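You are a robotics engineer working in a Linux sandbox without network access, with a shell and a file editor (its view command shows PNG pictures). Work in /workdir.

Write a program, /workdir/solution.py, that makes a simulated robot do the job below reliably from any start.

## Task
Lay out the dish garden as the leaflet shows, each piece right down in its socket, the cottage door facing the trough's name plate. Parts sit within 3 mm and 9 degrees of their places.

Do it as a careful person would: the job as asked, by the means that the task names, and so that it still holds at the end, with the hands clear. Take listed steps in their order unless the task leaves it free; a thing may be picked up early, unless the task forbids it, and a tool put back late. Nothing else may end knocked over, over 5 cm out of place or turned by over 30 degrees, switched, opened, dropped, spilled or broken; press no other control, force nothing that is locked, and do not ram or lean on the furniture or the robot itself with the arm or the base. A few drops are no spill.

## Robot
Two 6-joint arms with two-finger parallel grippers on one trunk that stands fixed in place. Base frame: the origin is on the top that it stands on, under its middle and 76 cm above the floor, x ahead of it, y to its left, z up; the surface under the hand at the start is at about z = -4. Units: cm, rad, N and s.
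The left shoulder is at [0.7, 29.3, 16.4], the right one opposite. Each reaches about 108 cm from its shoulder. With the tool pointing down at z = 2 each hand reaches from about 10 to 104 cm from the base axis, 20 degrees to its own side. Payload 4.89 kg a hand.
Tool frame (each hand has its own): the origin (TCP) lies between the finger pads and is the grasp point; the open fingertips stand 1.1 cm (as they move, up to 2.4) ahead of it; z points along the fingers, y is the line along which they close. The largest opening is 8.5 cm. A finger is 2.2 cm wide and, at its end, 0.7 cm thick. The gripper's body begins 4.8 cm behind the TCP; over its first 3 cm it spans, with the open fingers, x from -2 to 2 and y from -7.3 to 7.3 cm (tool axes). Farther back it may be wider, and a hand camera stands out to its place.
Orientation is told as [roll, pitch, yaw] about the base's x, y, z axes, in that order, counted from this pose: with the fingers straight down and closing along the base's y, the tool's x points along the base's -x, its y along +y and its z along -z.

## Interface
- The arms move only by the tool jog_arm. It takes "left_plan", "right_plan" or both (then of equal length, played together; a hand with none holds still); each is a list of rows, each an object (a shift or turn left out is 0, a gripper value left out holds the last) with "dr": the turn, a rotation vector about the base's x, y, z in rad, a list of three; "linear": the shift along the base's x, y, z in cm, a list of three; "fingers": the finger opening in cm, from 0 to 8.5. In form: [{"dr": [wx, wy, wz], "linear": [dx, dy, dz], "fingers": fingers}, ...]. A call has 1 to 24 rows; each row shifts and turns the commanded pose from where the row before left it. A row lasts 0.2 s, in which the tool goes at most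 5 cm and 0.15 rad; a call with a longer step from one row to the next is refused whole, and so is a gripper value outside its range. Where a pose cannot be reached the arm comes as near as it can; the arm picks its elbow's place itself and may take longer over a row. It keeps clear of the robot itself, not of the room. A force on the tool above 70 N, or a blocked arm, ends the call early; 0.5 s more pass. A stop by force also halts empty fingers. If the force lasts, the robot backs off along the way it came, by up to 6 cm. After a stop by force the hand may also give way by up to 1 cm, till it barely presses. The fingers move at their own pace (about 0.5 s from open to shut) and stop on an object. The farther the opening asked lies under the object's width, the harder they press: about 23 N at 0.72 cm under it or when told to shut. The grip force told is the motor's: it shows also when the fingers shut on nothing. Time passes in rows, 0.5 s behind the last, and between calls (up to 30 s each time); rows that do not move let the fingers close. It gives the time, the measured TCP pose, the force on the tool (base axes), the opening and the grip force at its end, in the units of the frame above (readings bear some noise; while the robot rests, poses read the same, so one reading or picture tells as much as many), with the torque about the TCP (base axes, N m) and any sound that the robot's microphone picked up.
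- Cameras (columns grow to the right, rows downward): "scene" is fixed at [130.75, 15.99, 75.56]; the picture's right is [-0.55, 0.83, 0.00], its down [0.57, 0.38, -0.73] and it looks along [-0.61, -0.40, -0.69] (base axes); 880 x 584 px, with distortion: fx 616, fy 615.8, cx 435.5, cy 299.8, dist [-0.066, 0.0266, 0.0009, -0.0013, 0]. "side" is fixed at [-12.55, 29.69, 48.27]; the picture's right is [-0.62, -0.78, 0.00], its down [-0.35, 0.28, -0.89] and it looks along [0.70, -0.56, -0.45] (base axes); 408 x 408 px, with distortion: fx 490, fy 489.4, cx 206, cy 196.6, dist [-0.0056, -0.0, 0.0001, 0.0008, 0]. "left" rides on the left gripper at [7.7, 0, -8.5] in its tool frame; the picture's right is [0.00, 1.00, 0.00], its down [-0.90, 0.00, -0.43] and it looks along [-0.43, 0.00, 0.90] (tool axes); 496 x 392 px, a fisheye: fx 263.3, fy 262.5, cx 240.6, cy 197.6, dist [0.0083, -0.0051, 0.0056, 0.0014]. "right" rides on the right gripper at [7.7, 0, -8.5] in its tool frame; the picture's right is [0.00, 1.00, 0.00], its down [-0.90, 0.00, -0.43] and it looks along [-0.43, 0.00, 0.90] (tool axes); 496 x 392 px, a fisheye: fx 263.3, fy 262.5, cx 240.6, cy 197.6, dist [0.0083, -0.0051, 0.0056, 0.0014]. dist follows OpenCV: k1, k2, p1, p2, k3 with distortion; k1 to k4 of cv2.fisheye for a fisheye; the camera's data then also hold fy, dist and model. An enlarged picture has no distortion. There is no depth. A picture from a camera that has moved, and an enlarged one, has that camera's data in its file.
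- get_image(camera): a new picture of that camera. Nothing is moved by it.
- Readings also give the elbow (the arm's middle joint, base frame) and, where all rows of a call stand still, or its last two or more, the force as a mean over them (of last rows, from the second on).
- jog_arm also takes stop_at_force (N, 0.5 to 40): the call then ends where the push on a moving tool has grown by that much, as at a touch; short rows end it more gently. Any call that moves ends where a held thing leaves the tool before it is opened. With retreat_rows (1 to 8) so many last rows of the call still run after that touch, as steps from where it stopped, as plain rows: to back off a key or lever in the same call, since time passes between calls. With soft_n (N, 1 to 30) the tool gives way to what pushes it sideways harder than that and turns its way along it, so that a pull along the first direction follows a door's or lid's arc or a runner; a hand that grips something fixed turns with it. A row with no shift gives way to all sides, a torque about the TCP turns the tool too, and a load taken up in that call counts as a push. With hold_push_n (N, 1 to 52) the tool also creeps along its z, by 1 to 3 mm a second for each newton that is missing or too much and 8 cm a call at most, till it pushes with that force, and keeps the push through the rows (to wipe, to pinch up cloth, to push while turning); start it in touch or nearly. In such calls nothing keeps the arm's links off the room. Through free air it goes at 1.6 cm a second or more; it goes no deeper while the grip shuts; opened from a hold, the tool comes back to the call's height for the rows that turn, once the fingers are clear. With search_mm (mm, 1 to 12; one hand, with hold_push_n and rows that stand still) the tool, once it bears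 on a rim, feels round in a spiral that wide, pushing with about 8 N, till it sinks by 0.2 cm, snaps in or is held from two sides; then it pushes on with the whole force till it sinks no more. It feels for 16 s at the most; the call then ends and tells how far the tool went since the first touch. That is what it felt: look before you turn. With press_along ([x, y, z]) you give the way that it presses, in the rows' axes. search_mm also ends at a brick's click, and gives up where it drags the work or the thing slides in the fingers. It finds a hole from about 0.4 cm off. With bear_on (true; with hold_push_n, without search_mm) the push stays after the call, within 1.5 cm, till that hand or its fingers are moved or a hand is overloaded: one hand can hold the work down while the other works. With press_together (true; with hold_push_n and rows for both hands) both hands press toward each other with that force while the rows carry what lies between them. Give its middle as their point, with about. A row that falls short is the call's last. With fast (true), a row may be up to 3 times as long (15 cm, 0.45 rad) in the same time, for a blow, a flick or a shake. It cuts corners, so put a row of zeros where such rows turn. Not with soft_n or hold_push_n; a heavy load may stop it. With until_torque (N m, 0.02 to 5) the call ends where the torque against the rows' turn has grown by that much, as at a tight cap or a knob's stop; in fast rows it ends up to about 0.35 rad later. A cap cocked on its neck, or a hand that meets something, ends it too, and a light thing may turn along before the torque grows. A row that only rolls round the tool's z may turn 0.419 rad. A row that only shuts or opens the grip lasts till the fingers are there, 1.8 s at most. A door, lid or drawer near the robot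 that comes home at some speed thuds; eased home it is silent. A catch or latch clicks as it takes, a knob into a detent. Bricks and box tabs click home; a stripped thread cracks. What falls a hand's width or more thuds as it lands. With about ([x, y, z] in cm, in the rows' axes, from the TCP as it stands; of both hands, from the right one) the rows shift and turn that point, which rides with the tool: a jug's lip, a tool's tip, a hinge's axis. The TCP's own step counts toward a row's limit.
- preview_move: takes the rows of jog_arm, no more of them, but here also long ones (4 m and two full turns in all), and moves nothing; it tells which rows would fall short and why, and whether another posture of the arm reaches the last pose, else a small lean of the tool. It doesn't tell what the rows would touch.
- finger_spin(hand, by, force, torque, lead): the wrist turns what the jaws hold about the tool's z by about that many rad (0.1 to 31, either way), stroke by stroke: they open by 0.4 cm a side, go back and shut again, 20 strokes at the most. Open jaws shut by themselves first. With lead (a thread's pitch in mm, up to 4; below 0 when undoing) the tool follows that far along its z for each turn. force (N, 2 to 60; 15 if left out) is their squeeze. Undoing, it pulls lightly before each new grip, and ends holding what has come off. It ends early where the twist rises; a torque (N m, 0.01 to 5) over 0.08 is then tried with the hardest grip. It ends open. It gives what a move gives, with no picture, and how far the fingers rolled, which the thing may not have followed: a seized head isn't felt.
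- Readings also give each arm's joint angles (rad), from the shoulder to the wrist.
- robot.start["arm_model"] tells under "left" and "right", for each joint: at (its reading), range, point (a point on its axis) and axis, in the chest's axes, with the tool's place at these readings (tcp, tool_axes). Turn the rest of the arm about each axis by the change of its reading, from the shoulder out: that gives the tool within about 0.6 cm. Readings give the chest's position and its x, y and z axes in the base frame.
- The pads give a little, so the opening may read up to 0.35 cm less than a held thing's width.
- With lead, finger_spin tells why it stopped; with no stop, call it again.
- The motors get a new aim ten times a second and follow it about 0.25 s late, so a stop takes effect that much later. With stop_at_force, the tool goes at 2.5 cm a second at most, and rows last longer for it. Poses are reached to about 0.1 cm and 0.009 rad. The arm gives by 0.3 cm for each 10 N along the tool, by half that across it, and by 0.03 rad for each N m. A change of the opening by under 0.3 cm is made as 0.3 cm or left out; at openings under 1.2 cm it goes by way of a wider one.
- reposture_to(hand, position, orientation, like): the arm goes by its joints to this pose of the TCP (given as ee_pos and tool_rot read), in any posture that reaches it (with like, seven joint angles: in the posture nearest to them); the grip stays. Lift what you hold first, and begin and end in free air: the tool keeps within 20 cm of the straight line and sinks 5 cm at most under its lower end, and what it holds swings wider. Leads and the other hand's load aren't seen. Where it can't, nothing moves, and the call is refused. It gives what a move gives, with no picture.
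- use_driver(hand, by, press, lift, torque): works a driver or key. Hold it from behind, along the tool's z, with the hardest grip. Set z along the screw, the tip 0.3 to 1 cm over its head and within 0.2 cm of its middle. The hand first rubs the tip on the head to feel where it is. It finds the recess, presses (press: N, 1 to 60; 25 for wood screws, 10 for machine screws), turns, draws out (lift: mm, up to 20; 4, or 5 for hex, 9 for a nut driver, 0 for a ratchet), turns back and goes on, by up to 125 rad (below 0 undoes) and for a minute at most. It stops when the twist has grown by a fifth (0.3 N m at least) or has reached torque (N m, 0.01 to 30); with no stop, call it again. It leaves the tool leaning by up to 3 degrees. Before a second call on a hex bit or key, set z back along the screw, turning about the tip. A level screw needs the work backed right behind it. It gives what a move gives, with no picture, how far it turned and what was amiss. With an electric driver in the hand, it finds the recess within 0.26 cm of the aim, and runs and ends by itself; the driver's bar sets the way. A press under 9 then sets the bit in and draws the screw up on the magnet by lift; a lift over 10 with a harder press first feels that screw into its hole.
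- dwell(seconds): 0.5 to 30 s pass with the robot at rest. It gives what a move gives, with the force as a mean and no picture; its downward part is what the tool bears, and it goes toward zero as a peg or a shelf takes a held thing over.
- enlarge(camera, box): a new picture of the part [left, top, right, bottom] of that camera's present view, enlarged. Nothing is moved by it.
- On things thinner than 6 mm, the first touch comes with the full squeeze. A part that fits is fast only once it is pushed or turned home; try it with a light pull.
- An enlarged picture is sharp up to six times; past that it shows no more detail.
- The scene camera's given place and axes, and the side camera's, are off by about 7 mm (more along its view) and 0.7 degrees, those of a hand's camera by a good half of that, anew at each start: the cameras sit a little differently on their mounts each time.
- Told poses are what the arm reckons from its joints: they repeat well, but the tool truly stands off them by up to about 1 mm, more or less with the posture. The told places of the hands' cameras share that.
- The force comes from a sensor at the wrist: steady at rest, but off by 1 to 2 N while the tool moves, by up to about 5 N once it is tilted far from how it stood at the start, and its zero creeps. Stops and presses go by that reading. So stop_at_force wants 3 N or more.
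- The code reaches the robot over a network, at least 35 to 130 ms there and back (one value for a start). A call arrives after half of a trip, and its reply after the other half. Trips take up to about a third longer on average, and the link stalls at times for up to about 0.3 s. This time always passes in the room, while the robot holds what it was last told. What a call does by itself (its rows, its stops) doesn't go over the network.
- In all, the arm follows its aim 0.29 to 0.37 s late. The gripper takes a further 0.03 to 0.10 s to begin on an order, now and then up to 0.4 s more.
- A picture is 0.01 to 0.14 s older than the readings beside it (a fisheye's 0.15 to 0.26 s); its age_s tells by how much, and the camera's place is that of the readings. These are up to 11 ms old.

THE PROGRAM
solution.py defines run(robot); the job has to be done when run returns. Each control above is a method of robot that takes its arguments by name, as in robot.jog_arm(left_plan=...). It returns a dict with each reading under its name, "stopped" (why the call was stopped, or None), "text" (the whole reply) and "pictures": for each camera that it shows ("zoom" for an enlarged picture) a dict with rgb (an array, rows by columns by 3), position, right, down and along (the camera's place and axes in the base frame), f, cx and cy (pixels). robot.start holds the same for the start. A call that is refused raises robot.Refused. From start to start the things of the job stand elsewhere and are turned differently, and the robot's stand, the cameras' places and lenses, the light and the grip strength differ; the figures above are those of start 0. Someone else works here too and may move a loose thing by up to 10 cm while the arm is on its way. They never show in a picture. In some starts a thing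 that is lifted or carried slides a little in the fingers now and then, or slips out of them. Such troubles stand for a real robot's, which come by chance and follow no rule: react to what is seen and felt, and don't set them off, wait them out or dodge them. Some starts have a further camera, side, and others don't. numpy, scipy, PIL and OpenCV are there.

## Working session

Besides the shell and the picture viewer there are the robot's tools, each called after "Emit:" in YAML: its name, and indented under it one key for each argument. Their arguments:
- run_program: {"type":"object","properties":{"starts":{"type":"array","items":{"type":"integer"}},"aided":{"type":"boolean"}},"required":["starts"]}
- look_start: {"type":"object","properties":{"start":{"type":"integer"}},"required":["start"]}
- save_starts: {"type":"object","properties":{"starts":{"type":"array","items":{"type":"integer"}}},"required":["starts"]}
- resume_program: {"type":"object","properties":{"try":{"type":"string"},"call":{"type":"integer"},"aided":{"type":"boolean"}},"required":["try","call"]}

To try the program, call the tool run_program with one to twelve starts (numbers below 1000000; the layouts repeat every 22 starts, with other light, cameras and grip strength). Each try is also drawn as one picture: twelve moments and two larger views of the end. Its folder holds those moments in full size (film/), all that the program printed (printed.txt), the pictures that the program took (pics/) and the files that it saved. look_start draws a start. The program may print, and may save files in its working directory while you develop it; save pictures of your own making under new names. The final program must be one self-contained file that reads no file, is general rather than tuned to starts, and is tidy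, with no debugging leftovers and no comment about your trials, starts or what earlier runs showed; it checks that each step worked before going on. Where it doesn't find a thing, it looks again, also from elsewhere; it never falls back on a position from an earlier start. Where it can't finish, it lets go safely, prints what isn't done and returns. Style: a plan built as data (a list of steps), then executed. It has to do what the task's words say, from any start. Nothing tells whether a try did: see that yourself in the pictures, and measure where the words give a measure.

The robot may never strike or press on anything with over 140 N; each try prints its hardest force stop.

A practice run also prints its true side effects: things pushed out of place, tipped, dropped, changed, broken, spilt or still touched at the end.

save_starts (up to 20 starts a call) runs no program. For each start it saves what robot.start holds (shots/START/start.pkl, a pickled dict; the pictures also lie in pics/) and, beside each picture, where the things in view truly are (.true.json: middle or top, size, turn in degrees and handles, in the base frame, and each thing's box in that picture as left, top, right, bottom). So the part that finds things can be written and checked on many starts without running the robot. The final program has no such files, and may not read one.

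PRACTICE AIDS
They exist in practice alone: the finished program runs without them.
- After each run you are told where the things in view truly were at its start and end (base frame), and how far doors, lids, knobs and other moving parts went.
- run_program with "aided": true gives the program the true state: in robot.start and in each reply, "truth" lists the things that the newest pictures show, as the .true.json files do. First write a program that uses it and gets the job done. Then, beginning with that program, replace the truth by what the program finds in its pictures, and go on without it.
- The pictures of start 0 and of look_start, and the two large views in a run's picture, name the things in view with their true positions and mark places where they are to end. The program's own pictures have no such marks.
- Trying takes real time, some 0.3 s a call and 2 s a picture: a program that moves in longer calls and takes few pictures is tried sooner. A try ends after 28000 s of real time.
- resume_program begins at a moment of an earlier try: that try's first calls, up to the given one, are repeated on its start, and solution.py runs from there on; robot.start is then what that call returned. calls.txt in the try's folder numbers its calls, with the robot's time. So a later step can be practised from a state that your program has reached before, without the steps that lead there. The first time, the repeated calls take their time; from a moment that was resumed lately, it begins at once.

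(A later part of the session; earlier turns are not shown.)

```bash
cd /workdir; ls; ls src dev; wc -l src/*.py; cat src/a_geometry.py src/b_arm.py
```

```text
dev
pics
runs
shots
solution.py
src
start0
v
dev:
base.py
boot.py
cal0.pkl
cal0.py
cal1.pkl
cal2.pkl
cal3.pkl
col0.pkl
col0.py
col1.py
col2.pkl
col2.py
collect.py
dims.pkl
fitdims.py
fitroom.py
fits.pkl
fittrough.py
fittrough2.py
lib.py
models.py
mont.py
o1.txt
o2.txt
p1.py
rig0.py
show.py
show2.py
t1.py
t10.py
t11.py
t12.py
t13.py
t14.py
t15.py
t16.py
t17.py
t18.py
t2.py
t3.py
t4.py
t5.py
t6.py
t7.py
t8.py
t9.py

src:
a_geometry.py
b_arm.py
c_space.py
d_paints.py
e_shapes.py
f_sight.py
g_kit.py
h_bench.py
i_finding.py
  127 src/a_geometry.py
  120 src/b_arm.py
  196 src/c_space.py
   52 src/d_paints.py
   85 src/e_shapes.py
  266 src/f_sight.py
   92 src/g_kit.py
  158 src/h_bench.py
  175 src/i_finding.py
 1271 total
"""Lays out the dish garden as its leaflet shows, with two arms and their cameras.

Lengths are in cm and angles in rad. A pose is a 4 x 4 matrix in the base frame.
"""
from collections import namedtuple
from dataclasses import dataclass, field, replace
from functools import lru_cache

import cv2
import numpy as np
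from scipy.optimize import least_squares
from scipy.spatial import ConvexHull
from scipy.spatial.transform import Rotation

cv2.setNumThreads(1)

# ---------------------------------------------------------------- poses and solids

X, Y, Z = np.eye(3)
DEG = np.pi / 180


def unit(v):
    v = np.asarray(v, float)
    return v / np.maximum(np.linalg.norm(v, axis=-1, keepdims=True), 1e-12)


def spin(vector):
    """Rotation matrices of rotation vectors."""
    return Rotation.from_rotvec(vector).as_matrix()


def turn_of(matrix):
    """Rotation vectors of rotation matrices."""
    return Rotation.from_matrix(matrix).as_rotvec()


def angle_between(a, b):
    return np.arccos(np.clip(np.sum(unit(a) * unit(b), axis=-1), -1, 1))


def swing(a, b):
    """The shortest rotation that takes direction a to direction b."""
    axis = np.cross(a, b)
    if np.linalg.norm(axis) < 1e-9:
        axis = np.cross(a, X if abs(a[0]) < 0.9 else Y)
    return spin(unit(axis) * angle_between(a, b))


def pose(at=(0, 0, 0), rotation=np.eye(3)):
    at, rotation = np.asarray(at, float), np.asarray(rotation, float)
    out = np.zeros(np.broadcast_shapes(at.shape[:-1], rotation.shape[:-2]) + (4, 4))
    out[..., :3, :3], out[..., :3, 3], out[..., 3, 3] = rotation, at, 1
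    return out


def inv(frame):
    back = np.swapaxes(frame[..., :3, :3], -1, -2)
    return pose(-(back @ frame[..., :3, 3:])[..., 0], back)


def carry(frame, points):
    """Points of a frame (or of a stack of frames) in the frame's parent."""
    points = np.asarray(points, float)
    if points.ndim == 1:
        return frame[..., :3, :3] @ points + frame[..., :3, 3]
    return points @ np.swapaxes(frame[..., :3, :3], -1, -2) + frame[..., None, :3, 3]


def shifted(frame, by):
    out = frame.copy()
    out[..., :3, 3] += by
    return out


def nudged(frame, twist):
    """The frame shifted by twist[:3] and turned about its origin by twist[3:], in parent axes."""
    return pose(frame[:3, 3] + twist[:3], spin(twist[3:]) @ frame[:3, :3])


def between(a, b, shares):
    """Poses on the straight way from a to b."""
    shares = np.asarray(shares, float)[:, None]
    turn = turn_of(b[:3, :3] @ a[:3, :3].T)
    return pose(a[:3, 3] + shares * (b[:3, 3] - a[:3, 3]), spin(shares * turn) @ a[:3, :3])


def apart(a, b):
    """Distance and angle between two poses."""
    return np.linalg.norm(a[:3, 3] - b[:3, 3]), np.linalg.norm(turn_of(a[:3, :3] @ b[:3, :3].T))


Solid = namedtuple("Solid", "frame half rounding")


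def block(xs, ys, zs, frame=np.eye(4)):
    low, high = np.array([xs, ys, zs], float).T
    return Solid(frame @ pose((low + high) / 2), (high - low) / 2, 0.0)


def drum(radius, zs, at=(0, 0)):
    middle = pose([*at, (zs[0] + zs[1]) / 2])
    return Solid(middle, np.array([radius, radius, (zs[1] - zs[0]) / 2]), radius)


def placed(solids, frame):
    return [solid._replace(frame=frame @ solid.frame) for solid in solids]


def distance_to(solids, points, within=6.0):
    """Signed distance from each point to the nearest solid, capped at `within`."""
    flat = points.reshape(-1, 3).astype(np.float32)
    best = np.full(len(flat), within, np.float32)
    for frame, half, rounding in solids:
        extent = np.abs(frame[:3, :3]) @ half + within
        near = np.flatnonzero(np.abs(flat[:, 2] - frame[2, 3]) < extent[2])
        for axis in (1, 0):
            near = near[np.abs(flat[near, axis] - frame[axis, 3]) < extent[axis]]
        if len(near):
            x, y, z = (np.abs((flat[near] - frame[:3, 3]) @ frame[:3, :3]) - half).T
            side = corner_distance(x + rounding, y + rounding) - rounding
            best[near] = np.minimum(best[near], corner_distance(side, z))
    return best.reshape(points.shape[:-1])


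def corner_distance(a, b):
    return np.hypot(np.maximum(a, 0), np.maximum(b, 0)) + np.minimum(np.maximum(a, b), 0)
# ---------------------------------------------------------------- the arms and hands

SIDES = ("right", "left")
MIRROR = {"right": np.eye(4), "left": np.diag([1.0, -1, 1, 1])}
TOOL_DOWN = np.diag([-1.0, 1, -1])
SHOULDER = np.array([6.0, -42.0, 16.41])
UPPER_ARM, FOREARM, WRIST_OFFSET, WRIST_LINK, HAND_LENGTH = 42.5, 39.2, 13.4, 10.0, 24.2
JOINT_LOW = np.array([-1.2, -1.0, 0.10, -1.05, 0.40, -3.02])
JOINT_HIGH = np.array([1.7, 1.80, 2.768, 4.60, 2.74, 3.02])
JOINT_WEIGHT = np.array([70.0, 70, 45, 25, 25, 9])
CAMERA_IN_TOOL = pose([7.686, 0, -8.472], spin(-0.4449 * Y) @ spin(np.pi / 2 * Z))
WIDEST = 8.5


def link_frames(q):
    """Frames of turret, upper arm, forearm, wrist and tool of the right arm at joints q (n x 6)."""
    pan, lift, elbow, pitch, lean, roll = np.atleast_2d(q).T[..., None]
    turret = pose(SHOULDER, spin(pan * Z))
    upper = turret @ pose(rotation=spin(lift * Y))
    fore = upper @ pose([0, 0, UPPER_ARM], spin(elbow * Y))
    wrist = fore @ pose([0, WRIST_OFFSET, FOREARM], spin(-pitch * Y))
    flange = wrist @ pose([WRIST_LINK, 0, 0], spin((np.pi / 2 - lean) * X) @ spin(-roll * Z))
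    return turret, upper, fore, wrist, flange @ pose([0, 0, -HAND_LENGTH], TOOL_DOWN)


def tool_at(side, q):
    return MIRROR[side] @ link_frames(q)[-1] @ MIRROR[side]


def joints_for(side, tools):
    """Joints that put the tool at these poses with the elbow up, and which poses are in reach."""
    tools = MIRROR[side] @ np.reshape(tools, (-1, 4, 4)) @ MIRROR[side]
    axes = tools[:, :3, :3] @ TOOL_DOWN
    x, y, z = (tools[:, :3, 3] + HAND_LENGTH * axes[:, :, 2] - SHOULDER).T
    out = np.sqrt(np.maximum(x * x + y * y - WRIST_OFFSET ** 2, 0))
    pan = np.arctan2(y, x) - np.arctan2(WRIST_OFFSET, out)
    axes = spin(-pan[:, None] * Z) @ axes
    lean = np.arccos(np.clip(-axes[:, 1, 2], -1, 1))
    slope = np.arctan2(axes[:, 0, 2], axes[:, 2, 2])
    roll = -np.arctan2(axes[:, 1, 0], axes[:, 1, 1])
    r, z = out - WRIST_LINK * np.cos(slope), z + WRIST_LINK * np.sin(slope)
    bend = (r * r + z * z - UPPER_ARM ** 2 - FOREARM ** 2) / (2 * UPPER_ARM * FOREARM)
    elbow = np.arccos(np.clip(bend, -1, 1))
    lift = np.arctan2(r, z) - np.arctan2(FOREARM * np.sin(elbow), UPPER_ARM + FOREARM * np.cos(elbow))
    q = np.stack([pan, lift, elbow, lift + elbow - slope, lean, roll], axis=1)
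    return q, (out > 8) & np.all((q > JOINT_LOW) & (q < JOINT_HIGH), axis=1)


def chain(a, b, count):
    """Balls (x, y, z, radius) in a row."""
    return np.linspace(a, b, count)


LINK_BALLS = (
    chain([0, 0, -10, 7], [0, 0, 1.5, 6.5], 3),
    np.vstack([chain([0, 8, 0, 6.2], [0, 16, 0, 6.2], 3), chain([0, 13.8, 7, 5.8], [0, 13.8, 36, 5.6], 7),
               chain([0, 8, 42.5, 6.2], [0, 16, 42.5, 6.2], 3)]),
    np.vstack([chain([0, 0.7, 0, 5.9], [0, 0.7, 9, 5.7], 4), chain([0, 0.7, 13, 5.3], [0, 0.7, 35, 4.4], 7),
               chain([0, -1.8, 39.2, 4.3], [0, 6, 39.2, 4.3], 3)]),
    np.vstack([chain([-2.8, 0, 0, 4.4], [6, 0, 0, 4.2], 4), [[0, -4, 0, 4.2]]]),
    chain([0, 0, -26.2, 4.4], [0, 0, -12.5, 4.1], 6),
)
BODY_BALLS = np.vstack([
    chain([0, -2.1, -7.4, 2.3], [0, 2.1, -7.4, 2.3], 3), [[0, 0, -6.3, 2.1]],
    [[x, y, -10.6, 1.5] for x, y in 2.5 * np.c_[np.cos(np.arange(8) * np.pi / 4), np.sin(np.arange(8) * np.pi / 4)]],
    [[-4.8, y, z, 1.35] for y in (-0.95, 0.95) for z in (-9.1, -11.3)],
    [[x, y, z, 1.0] for y in (-0.75, 0.75) for x, z in ((8.3, -8.9), (9.3, -10.3), (7.1, -9.5), (7.8, -11.1))],
    [[5.3, 0, -11.6, 1.2]],
])


def fingertip(opening):
    """How far the fingertips stand ahead of the TCP."""
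    return np.sqrt(5.75 ** 2 - (opening / 2 - 0.57) ** 2) - 3.3


def finger_balls(opening):
    """Both fingers as balls: small ones along the edges of the pads, larger ones for the linkage."""
    face, tip = opening / 2, fingertip(opening)
    edge = [(x, tip - 0.1) for x in (-1.0, -0.5, 0, 0.5, 1.0)]
    edge += [(x, tip - back) for x in (-1.0, 1.0) for back in (0.7, 1.4, 2.2, 3.0, 3.7)]
    balls = [[x, face + y, z, 0.1] for x, z in edge for y in (0.1, 0.6)]
    balls += [[x, face + 1.0, tip - back, 0.4] for x in (-0.4, 0.4) for back in (1.0, 1.8, 2.6, 3.4)]
    for x in (-0.85, 0.85):
        balls += chain([x, face + 0.75, tip - 4.5, 0.75], [1.4 * x, 1.4, -7.6, 0.8], 4).tolist()
        balls += chain([x, face + 2.55, tip - 5.1, 0.8], [x, 6.0, -6.9 - 0.2 * opening, 0.85], 4).tolist()
    balls = np.array(balls)
    return np.vstack([balls, balls * [1, -1, 1, 1]])


def hand_balls(opening):
    return np.vstack([finger_balls(opening), BODY_BALLS])


def coarse_hand_balls(opening):
    """A few balls that enclose the hand, for travel."""
    face, tip = opening / 2, fingertip(opening)
    finger = np.array([[0, face + 0.6, tip - 0.9, 1.5], [0, face + 0.6, tip - 2.8, 1.5],
                       [0, face + 1.7, tip - 4.9, 2.1], [0, 5.0, -7.3, 2.7]])
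    body = [[0, 0, -7.8, 3.6], [-4.5, 0, -10.2, 3.0], [8.1, 0, -9.9, 2.4]]
    return np.vstack([finger, finger * [1, -1, 1, 1], body])


def arm_balls(side, q, extra=np.zeros((0, 4))):
    """Centres (n x balls x 3) and radii of an arm, followed by further balls that ride on the tool."""
    frames = link_frames(q)
    parts = [carry(MIRROR[side] @ frame, balls[:, :3]) for frame, balls in zip(frames, LINK_BALLS)]
    parts.append(carry(MIRROR[side] @ frames[-1] @ MIRROR[side], extra[:, :3]))
    return np.concatenate(parts, axis=1), np.concatenate([balls[:, 3] for balls in LINK_BALLS + (extra,)])


LINK_START = np.cumsum([0] + [len(balls) for balls in LINK_BALLS])
MAST = [block((-2, 2), (-2, 2), (0, 120)), block((-5, 6), (-5, 5), (0, 13))]


def ball_gaps(centres, radii, others, other_radii):
    """Smallest gap between two sets of balls, for each of n postures."""
    square = (np.sum(centres ** 2, -1)[..., None] + np.sum(others ** 2, -1)[..., None, :]
              - 2 * centres @ np.swapaxes(others, -1, -2))
    return (np.sqrt(np.maximum(square, 0)) - radii[:, None] - other_radii).min(axis=(-1, -2))
```

```bash
cd /workdir; cat src/c_space.py src/d_paints.py src/e_shapes.py
```

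```text
# ---------------------------------------------------------------- the room and ways through it

# The furniture is given in the trough's frame: its origin lies under the trough's middle at
# z = 0, and its y points to the name plate.
TABLE_Z, BOARD_Z, MOSS_Z = -4.0, -2.8, 0.6
TABLE_X, TABLE_Y = (-58.4, 32.1), (-37.0, 43.4)
BOARD_X, BOARD_Y = (-52.2, 26.5), (-15.9, 15.9)
TROUGH_X, TROUGH_Y, TROUGH_TOP = (-13.9, 13.9), (-9.4, 9.4), 1.0
FURNITURE = {
    "wall": block((-230, 170), (-70, -37.0), (-80, 200)),
    "low shelf": block((-49.4, 42), (-70, -15.33), (55.3, 150)),
    "high shelf": block((-230, -48.8), (-70, -15.53), (66.8, 150)),
    "bracket": block((-1.3, 1.3), (-4, 19.3), (0, 12), pose([-85.1, -34.73, 51.8], spin(0.641 * X))),
    "bracket strap": block((-86.4, -83.8), (-70, -17.33), (64.5, 70)),
    "robot's table": block((-140, -60.7), (-35, 120), (-80, 0)),
    "counter": block((34.5, 100), (-40, 26), (-80, 10.7)),
    "things on the counter": block((37, 100), (-40, 30), (5, 17)),
    "leaflet": block((-33.4, 9.6), (0, 30.5), (0, 8), pose([0, -15.6, -4], spin(2.085 * X))),
    "leaflet stand": block((-33.4, 9.6), (-37, -23.6), (-4, 9)),
}
CLUTTER = block(TABLE_X, TABLE_Y, (-80, 3.6))
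# The right elbow passes under the wall bracket only folded and swung toward the wall.
ELBOW_GATE = np.array([
    [-0.25, -0.60, 2.70, 2.75, 1.2, 0], [-0.52, -0.40, 2.76, 3.30, 1.0, 0], [-0.63, -0.29, 2.76, 3.75, 1.0, 0],
    [-0.65, -0.20, 2.76, 3.85, 1.0, 0], [-0.56, -0.11, 2.76, 3.85, 1.0, 0], [-0.30, 0.00, 2.70, 3.70, 1.0, 0],
    [0.15, 0.08, 2.35, 2.75, 1.3, 0],
])
LINK_MARGIN, HAND_MARGIN, ARM_MARGIN = 0.7, 0.8, 3.0


class Space:
    """Knows what stands where, and finds joint paths that keep clear of it."""

    def __init__(self, trough):
        self.trough = trough
        self.postures = {}
        self.riding = {side: coarse_hand_balls(WIDEST) for side in SIDES}
        self.tall = []
        self.random = np.random.default_rng(0)

    def furniture(self):
        return placed(FURNITURE.values(), self.trough) + MAST

    def link_room(self, side, q, other=True):
        """Room to spare, beyond the margins, between an arm and the furniture, itself and the other arm."""
        centres, radii = arm_balls(side, q, BODY_BALLS[:4])
        return self._room(side, centres, radii, other, placed([block(TABLE_X, TABLE_Y, (-80, 0))], self.trough))

    def travel_room(self, side, q, other=True):
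        """The same with the hand and its load, which have to stay above all that is on the table."""
        centres, radii = arm_balls(side, q, self.riding[side])
        return self._room(side, centres, radii, other, placed([CLUTTER], self.trough) + self.tall)

    def _room(self, side, centres, radii, other, solids):
        first, hand = LINK_START[1], LINK_START[4]
        gaps = distance_to(self.furniture() + solids, centres[:, first:], 10.0) - radii[first:]
        room = np.minimum(gaps[:, :hand - first].min(1) - LINK_MARGIN, gaps[:, hand - first:].min(1) - HAND_MARGIN)
        own = LINK_START[2] + 9
        room = np.minimum(room, ball_gaps(centres[:, hand + 2:], radii[hand + 2:], centres[:, :own], radii[:own]) - 1.5)
        if other:
            mate = mate_of(side)
            others, other_radii = arm_balls(mate, self.postures[mate], self.riding[mate])
            room = np.minimum(room, ball_gaps(centres, radii, others, other_radii) - ARM_MARGIN)
        return room

    def is_open(self, side, a, b, allowance=()):
        """Whether the straight joint move from a to b is clear.

        `allowance` lists (posture, lack) pairs: postures that are short of room already, from which
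        the arm may move off as long as that gets no worse.
        """
        q = np.linspace(a, b, 2 + int(joint_distance(a, b) / 1.5))
        for part in (q[::5], q):
            room = self.travel_room(side, part)
            need = np.zeros(len(part))
            for posture, lack in allowance:
                need = np.minimum(need, lack - 0.1 + 0.04 * joint_distance(part, posture))
            if np.any(room < need) or np.any(wrist_reach(part) < 7):
                return False
        return True

    def route(self, side, goal, effort=400):
        """Joint postures from the present one to the goal, joined by clear straight moves, or None."""
        start = self.postures[side]
        allowance = [(q, self.travel_room(side, q)[0]) for q in (start, goal)]
        allowance = [(q, lack) for q, lack in allowance if lack < 0]

        def is_open(a, b):
            return self.is_open(side, a, b, allowance)

        if is_open(start, goal):
            return [start, goal]
        path = self._swing_out(start, goal, is_open) or self._search(start, goal, is_open, effort)
        return path and self._shorten(path, is_open)

    @staticmethod
    def _swing_out(start, goal, is_open):
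        """Paths of the usual shapes: raise the hand, swing the turret out, then stretch or fold."""
        for rise in (0.0, 0.12):
            lifted = [q + rise * np.array([0, -0.3, -1, -1.3, 0, 0]) for q in (start, goal)]
            for pan in (start[0], goal[0], 0.55, 0.75, 0.95):
                swung = [np.r_[pan, q[1:]] for q in lifted]
                path = [start, lifted[0], *swung, lifted[1], goal]
                if all(in_limits(q) for q in path[1:-1]) and all(is_open(a, b) for a, b in zip(path, path[1:])):
                    return path
        return None

    def _search(self, start, goal, is_open, effort):
        """Grows a tree of clear moves from each end until the two meet."""
        trees = [[start], [goal]], [[-1], [-1]]
        for attempt in range(effort):
            mine = attempt % 2
            aim = start + (goal - start) * self.random.uniform() + self.random.normal(size=6) * [.4, .25, .35, .5, .3, .3]
            aim = np.clip(aim, JOINT_LOW, JOINT_HIGH)
            for which in (mine, 1 - mine):
                nodes, parents = trees[0][which], trees[1][which]
                nearest = int(np.argmin(joint_distance(np.array(nodes), aim)))
                span = max(joint_distance(nodes[nearest], aim), 1e-6)
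                reach = [share for share in (1.0, 12 / span, 4 / span) if share <= 1]
                tip = next((q for q in (nodes[nearest] + share * (aim - nodes[nearest]) for share in reach)
                            if is_open(nodes[nearest], q)), None)
                if tip is None:
                    break
                nodes.append(tip)
                parents.append(nearest)
                if which != mine and np.allclose(tip, aim):
                    halves = [self._branch(trees[0][k], trees[1][k]) for k in (0, 1)]
                    return halves[0][::-1] + halves[1][1:]
                aim = tip
        return None

    @staticmethod
    def _branch(nodes, parents):
        branch, index = [], len(nodes) - 1
        while index >= 0:
            branch.append(nodes[index])
            index = parents[index]
        return branch

    @staticmethod
    def _shorten(path, is_open):
        short, index = [path[0]], 0
        while index < len(path) - 1:
            index = next(k for k in range(len(path) - 1, index, -1) if k == index + 1 or is_open(path[index], path[k]))
            short.append(path[index])
        return short


def mate_of(side):
    return SIDES[1 - SIDES.index(side)]


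def joint_distance(a, b):
    """Roughly how far the arm's parts travel between two postures."""
    return np.linalg.norm((a - b) * JOINT_WEIGHT, axis=-1)


def in_limits(q):
    return bool(np.all((q > JOINT_LOW) & (q < JOINT_HIGH)))


def wrist_reach(q):
    """How far the wrist stands out from the turret; near zero the turret's angle is undefined."""
    lift, bend = q[..., 1], q[..., 1] + q[..., 2]
    return UPPER_ARM * np.sin(lift) + FOREARM * np.sin(bend) + WRIST_LINK * np.cos(bend - q[..., 3])


def tool_attitudes(yaws, tilts, headings):
    """Tool axes for every yaw, with the fingers leaning by every tilt toward every heading."""
    leans = [np.zeros(3)] + [tilt * np.array([np.sin(h), -np.cos(h), 0]) for tilt in tilts for h in headings]
    return (spin(leans)[:, None] @ spin(np.outer(yaws, Z))[None] @ TOOL_DOWN).reshape(-1, 3, 3)


VIEW_ATTITUDES = tool_attitudes(np.arange(-165, 180, 30) * DEG, np.array([20, 40, 55]) * DEG, np.arange(0, 360, 45) * DEG)
VIEW_RAYS = unit([[np.tan(side), -np.tan(up), 1] for side in (-0.35, 0, 0.35) for up in (0.12, 0.42)])


def viewing_postures(space, side, target, direction, distance):
    """Clear postures in which the hand camera sees the target from about that direction, best first."""
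    rays = carry(pose(rotation=CAMERA_IN_TOOL[:3, :3]), VIEW_RAYS)
    target_in_tool = CAMERA_IN_TOOL[:3, 3] + distance * rays
    axes = np.repeat(VIEW_ATTITUDES, len(rays), axis=0)
    offsets = np.tile(target_in_tool, (len(VIEW_ATTITUDES), 1))
    tools = pose(target - (axes @ offsets[..., None])[..., 0], axes)
    q, reachable = joints_for(side, tools)
    eyes = carry(tools, CAMERA_IN_TOOL[:3, 3])
    miss = angle_between(eyes - target, direction)
    cost = miss + joint_distance(q, space.postures[side]) / 250
    order = np.flatnonzero(reachable & (miss < 0.6))
    order = order[np.argsort(cost[order])]
    for first in range(0, len(order), 40):
        batch = order[first:first + 40]
        for index in batch[space.travel_room(side, q[batch]) > 0.4]:
            sight = np.linspace(eyes[index], target, 16)[:-2]
            if distance_to(space.furniture(), sight).min() > 1.0:
                yield q[index]
# ---------------------------------------------------------------- colours

SHADE_FLOOR = 4.0
BOARD_COLOUR = np.array([5.09, 0.20, -0.36])
NEUTRAL = np.array([0.02, -0.08])
# Log brightness, redness and blueness of each paint once the board has its own colour, then how
# far its strength and its hue stray. What "leaves" look like is left open.
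PAINTS = {
    "wood": (4.7, 0.25, -0.41, 0.075, 0.04), "leaves": (4.0, 0.0, -0.5, 1.0, 1.0),
    "moss": (4.3, -0.19, -0.96, 0.25, 0.10), "ring": (5.3, 0.10, -0.28, 0.08, 0.05),
    "glaze": (4.5, -0.10, 0.05, 0.20, 0.15),
    "plaster": (5.1, 0.10, -0.20, 0.06, 0.03), "recess": (4.8, 0.11, -0.22, 0.05, 0.03),
    "white": (5.1, 0.11, -0.19, 0.07, 0.03), "stem": (4.8, 0.16, -0.24, 0.07, 0.025),
    "stone": (4.4, 0.09, -0.17, 0.065, 0.03), "slate": (4.2, 0.04, -0.17, 0.055, 0.03),
    "bore": (3.4, 0.07, -0.15, 0.08, 0.06), "blue": (4.25, -0.16, 0.29, 0.22, 0.12),
    "amber": (4.6, 0.26, -0.83, 0.16, 0.06), "panes": (4.3, 0.27, -0.85, 0.55, 0.08),
    "brick": (4.5, 0.79, -0.36, 0.11, 0.05), "flue": (3.65, 0.74, -0.28, 0.16, 0.06),
    "clay": (4.65, 0.64, -0.54, 0.10, 0.05), "red": (4.15, 1.42, -0.33, 0.40, 0.15),
    "yellow": (4.45, 0.30, -1.95, 0.75, 0.10), "timber": (4.0, 0.48, -0.47, 0.11, 0.055),
    "water": (3.1, -0.28, 0.17, 0.25, 0.10), "deck": (4.6, 0.41, -0.52, 0.09, 0.035),
    "rail": (4.2, 0.96, -0.47, 0.22, 0.16), "soil": (3.55, 0.52, -0.55, 0.14, 0.07),
    "straw": (4.45, 0.48, -1.13, 0.18, 0.05), "lime": (3.95, -0.47, -1.23, 0.17, 0.10),
    "pink": (4.25, 0.84, 0.15, 0.13, 0.11), "teal": (4.2, -0.84, -0.11, 0.24, 0.08),
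}
PAINT_NAMES = list(PAINTS)
PAINT_TABLE = np.array(list(PAINTS.values()), np.float32)
WOOD, LEAVES, NOTHING = 0, 1, -1
BRIGHTNESS_SPREAD = 0.5


def colours_of(rgb):
    """Log brightness, and how much more red and more blue there is than green."""
    red, green, blue = np.moveaxis(np.log(rgb + SHADE_FLOOR), -1, 0)
    return np.stack([(red + green + blue) / 3, red - green, blue - green], axis=-1)


def paint_density(colours, paints):
    """The density of these paints at these colours, and their highest density."""
    light, red, blue, strength, hue = np.moveaxis(PAINT_TABLE[paints], -1, 0)
    way = unit(np.stack([red, blue], axis=-1) - NEUTRAL).astype(np.float32)
    off_red, off_blue = colours[..., 1] - red, colours[..., 2] - blue
    square = (((colours[..., 0] - light) / BRIGHTNESS_SPREAD) ** 2
              + ((off_red * way[..., 0] + off_blue * way[..., 1]) / strength) ** 2
              + ((off_blue * way[..., 0] - off_red * way[..., 1]) / hue) ** 2)
    return np.exp(-square / 2) / (strength * hue), 1 / (strength * hue)


def likeness(colours, paints):
    """From 0 to 1, how sure it is that these colours are these paints rather than wood or anything else."""
    density, peak = paint_density(colours, paints)
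    rival = np.where(np.asarray(paints) == WOOD, 0, paint_density(colours, WOOD)[0])
    return density / (density + rival + 0.01 * peak)
# ---------------------------------------------------------------- shapes

Part = namedtuple("Part", "paint corners")


def lathe(paint, profile, at=(0, 0), sides=24):
    """A convex part turned about an upright axis; the profile lists (radius, z)."""
    angles = np.arange(sides) * 2 * np.pi / sides
    return Part(paint, np.array([[at[0] + r * np.cos(a), at[1] + r * np.sin(a), z] for r, z in profile for a in angles]))


def stack(paint, profile, at=(0, 0)):
    """A convex part through level rectangles; the profile lists (half length, half width, z)."""
    return Part(paint, np.array([[at[0] + i * x, at[1] + j * y, z] for x, y, z in profile for i in (-1, 1) for j in (-1, 1)]))


def cuboid(paint, xs, ys, zs):
    return Part(paint, np.array([[x, y, z] for x in xs for y in ys for z in zs], float))


def arch(paint, half_span, ys, zs, rise, segments=6):
    """A bowed beam along x, as a row of convex parts; zs are its bottom and top at the ends."""
    xs = np.linspace(-half_span, half_span, segments + 1)
    return [Part(paint, np.array([[x, y, z + rise * (1 - (x / half_span) ** 2)] for x in ends for y in ys for z in zs]))
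            for ends in zip(xs, xs[1:])]


class Shape:
    """A rigid thing made of painted convex parts."""

    def __init__(self, parts):
        self.parts = parts
        self.corners = np.vstack([part.corners for part in parts])
        planes, ends, faces, first = [], [], [], 0
        for part in parts:
            hull = ConvexHull(part.corners)
            planes.append(hull.equations[np.unique(hull.equations.round(4) + 0.0, axis=0, return_index=True)[1]])
            face, corner = np.nonzero(hull.neighbors > np.arange(len(hull.neighbors))[:, None])
            pair = np.stack([hull.equations[face], hull.equations[hull.neighbors[face, corner]]], axis=1)
            bent = np.sum(pair[:, 0, :3] * pair[:, 1, :3], axis=1) < 0.9999
            ends.append(first + hull.simplices[face[:, None], (corner[:, None] + [1, 2]) % 3][bent])
            faces.append(pair[bent])
            first += len(part.corners)
        self.planes = np.vstack(planes).astype(np.float32)
        self.bounds = np.cumsum([0] + [len(group) for group in planes])
        self.ends, self.faces = np.vstack(ends), np.vstack(faces)
        self.sharp = np.sum(self.faces[:, 0, :3] * self.faces[:, 1, :3], axis=1) < np.cos(0.45)
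        self.paints = np.array([PAINT_NAMES.index(part.paint) for part in parts] + [NOTHING])
        self.middle = (self.corners.min(0) + self.corners.max(0)) / 2
        self.radius = np.linalg.norm(self.corners - self.middle, axis=1).max()

    def cast(self, origin, rays, swell=0.0):
        """How far each ray goes till it meets the shape, and the part that it meets (-1 for none)."""
        slope = self.planes[:, :3] @ rays.T.astype(np.float32)
        slope[slope == 0] = 1e-9
        reach = (swell - self.planes[:, 3] - self.planes[:, :3] @ origin).astype(np.float32)[:, None] / slope
        enters, leaves = np.where(slope < 0, reach, 0), np.where(slope > 0, reach, np.inf)
        spans = list(zip(self.bounds, self.bounds[1:]))
        enter = np.array([enters[a:b].max(0) for a, b in spans])
        enter[enter >= np.array([leaves[a:b].min(0) for a, b in spans])] = np.inf
        depth = enter.min(0)
        return depth, np.where(np.isfinite(depth), enter.argmin(0), -1)

    def normals(self, points, parts):
        """Outward normals at points on the surface of these parts."""
        heights = points @ self.planes[:, :3].T + self.planes[:, 3]
        index = np.arange(len(self.planes))
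        own = (index >= self.bounds[parts, None]) & (index < self.bounds[parts + 1, None])
        return self.planes[np.where(own, heights, -np.inf).argmax(1), :3]

    def distance(self, points):
        """About the signed distance of points from the shape; never more than the true one."""
        heights = self.planes[:, :3] @ points.reshape(-1, 3).T.astype(np.float32) + self.planes[:, 3:]
        nearest = np.min([heights[a:b].max(0) for a, b in zip(self.bounds, self.bounds[1:])], axis=0)
        return nearest.reshape(points.shape[:-1])

    def outline(self, eye, spacing):
        """Points on the creases and contours that face the eye, and the directions of their edges."""
        facing = self.faces[..., :3] @ eye + self.faces[..., 3] > 0
        ends = self.corners[self.ends[np.where(self.sharp, facing.any(1), facing[:, 0] != facing[:, 1])]]
        spans = ends[:, 1] - ends[:, 0]
        total = np.cumsum(np.linalg.norm(spans, axis=1))
        along = np.arange(spacing / 2, total[-1], spacing)
        which = np.searchsorted(total, along)
        return ends[which, 1] - (total[which] - along)[:, None] * unit(spans[which]), unit(spans[which])
```

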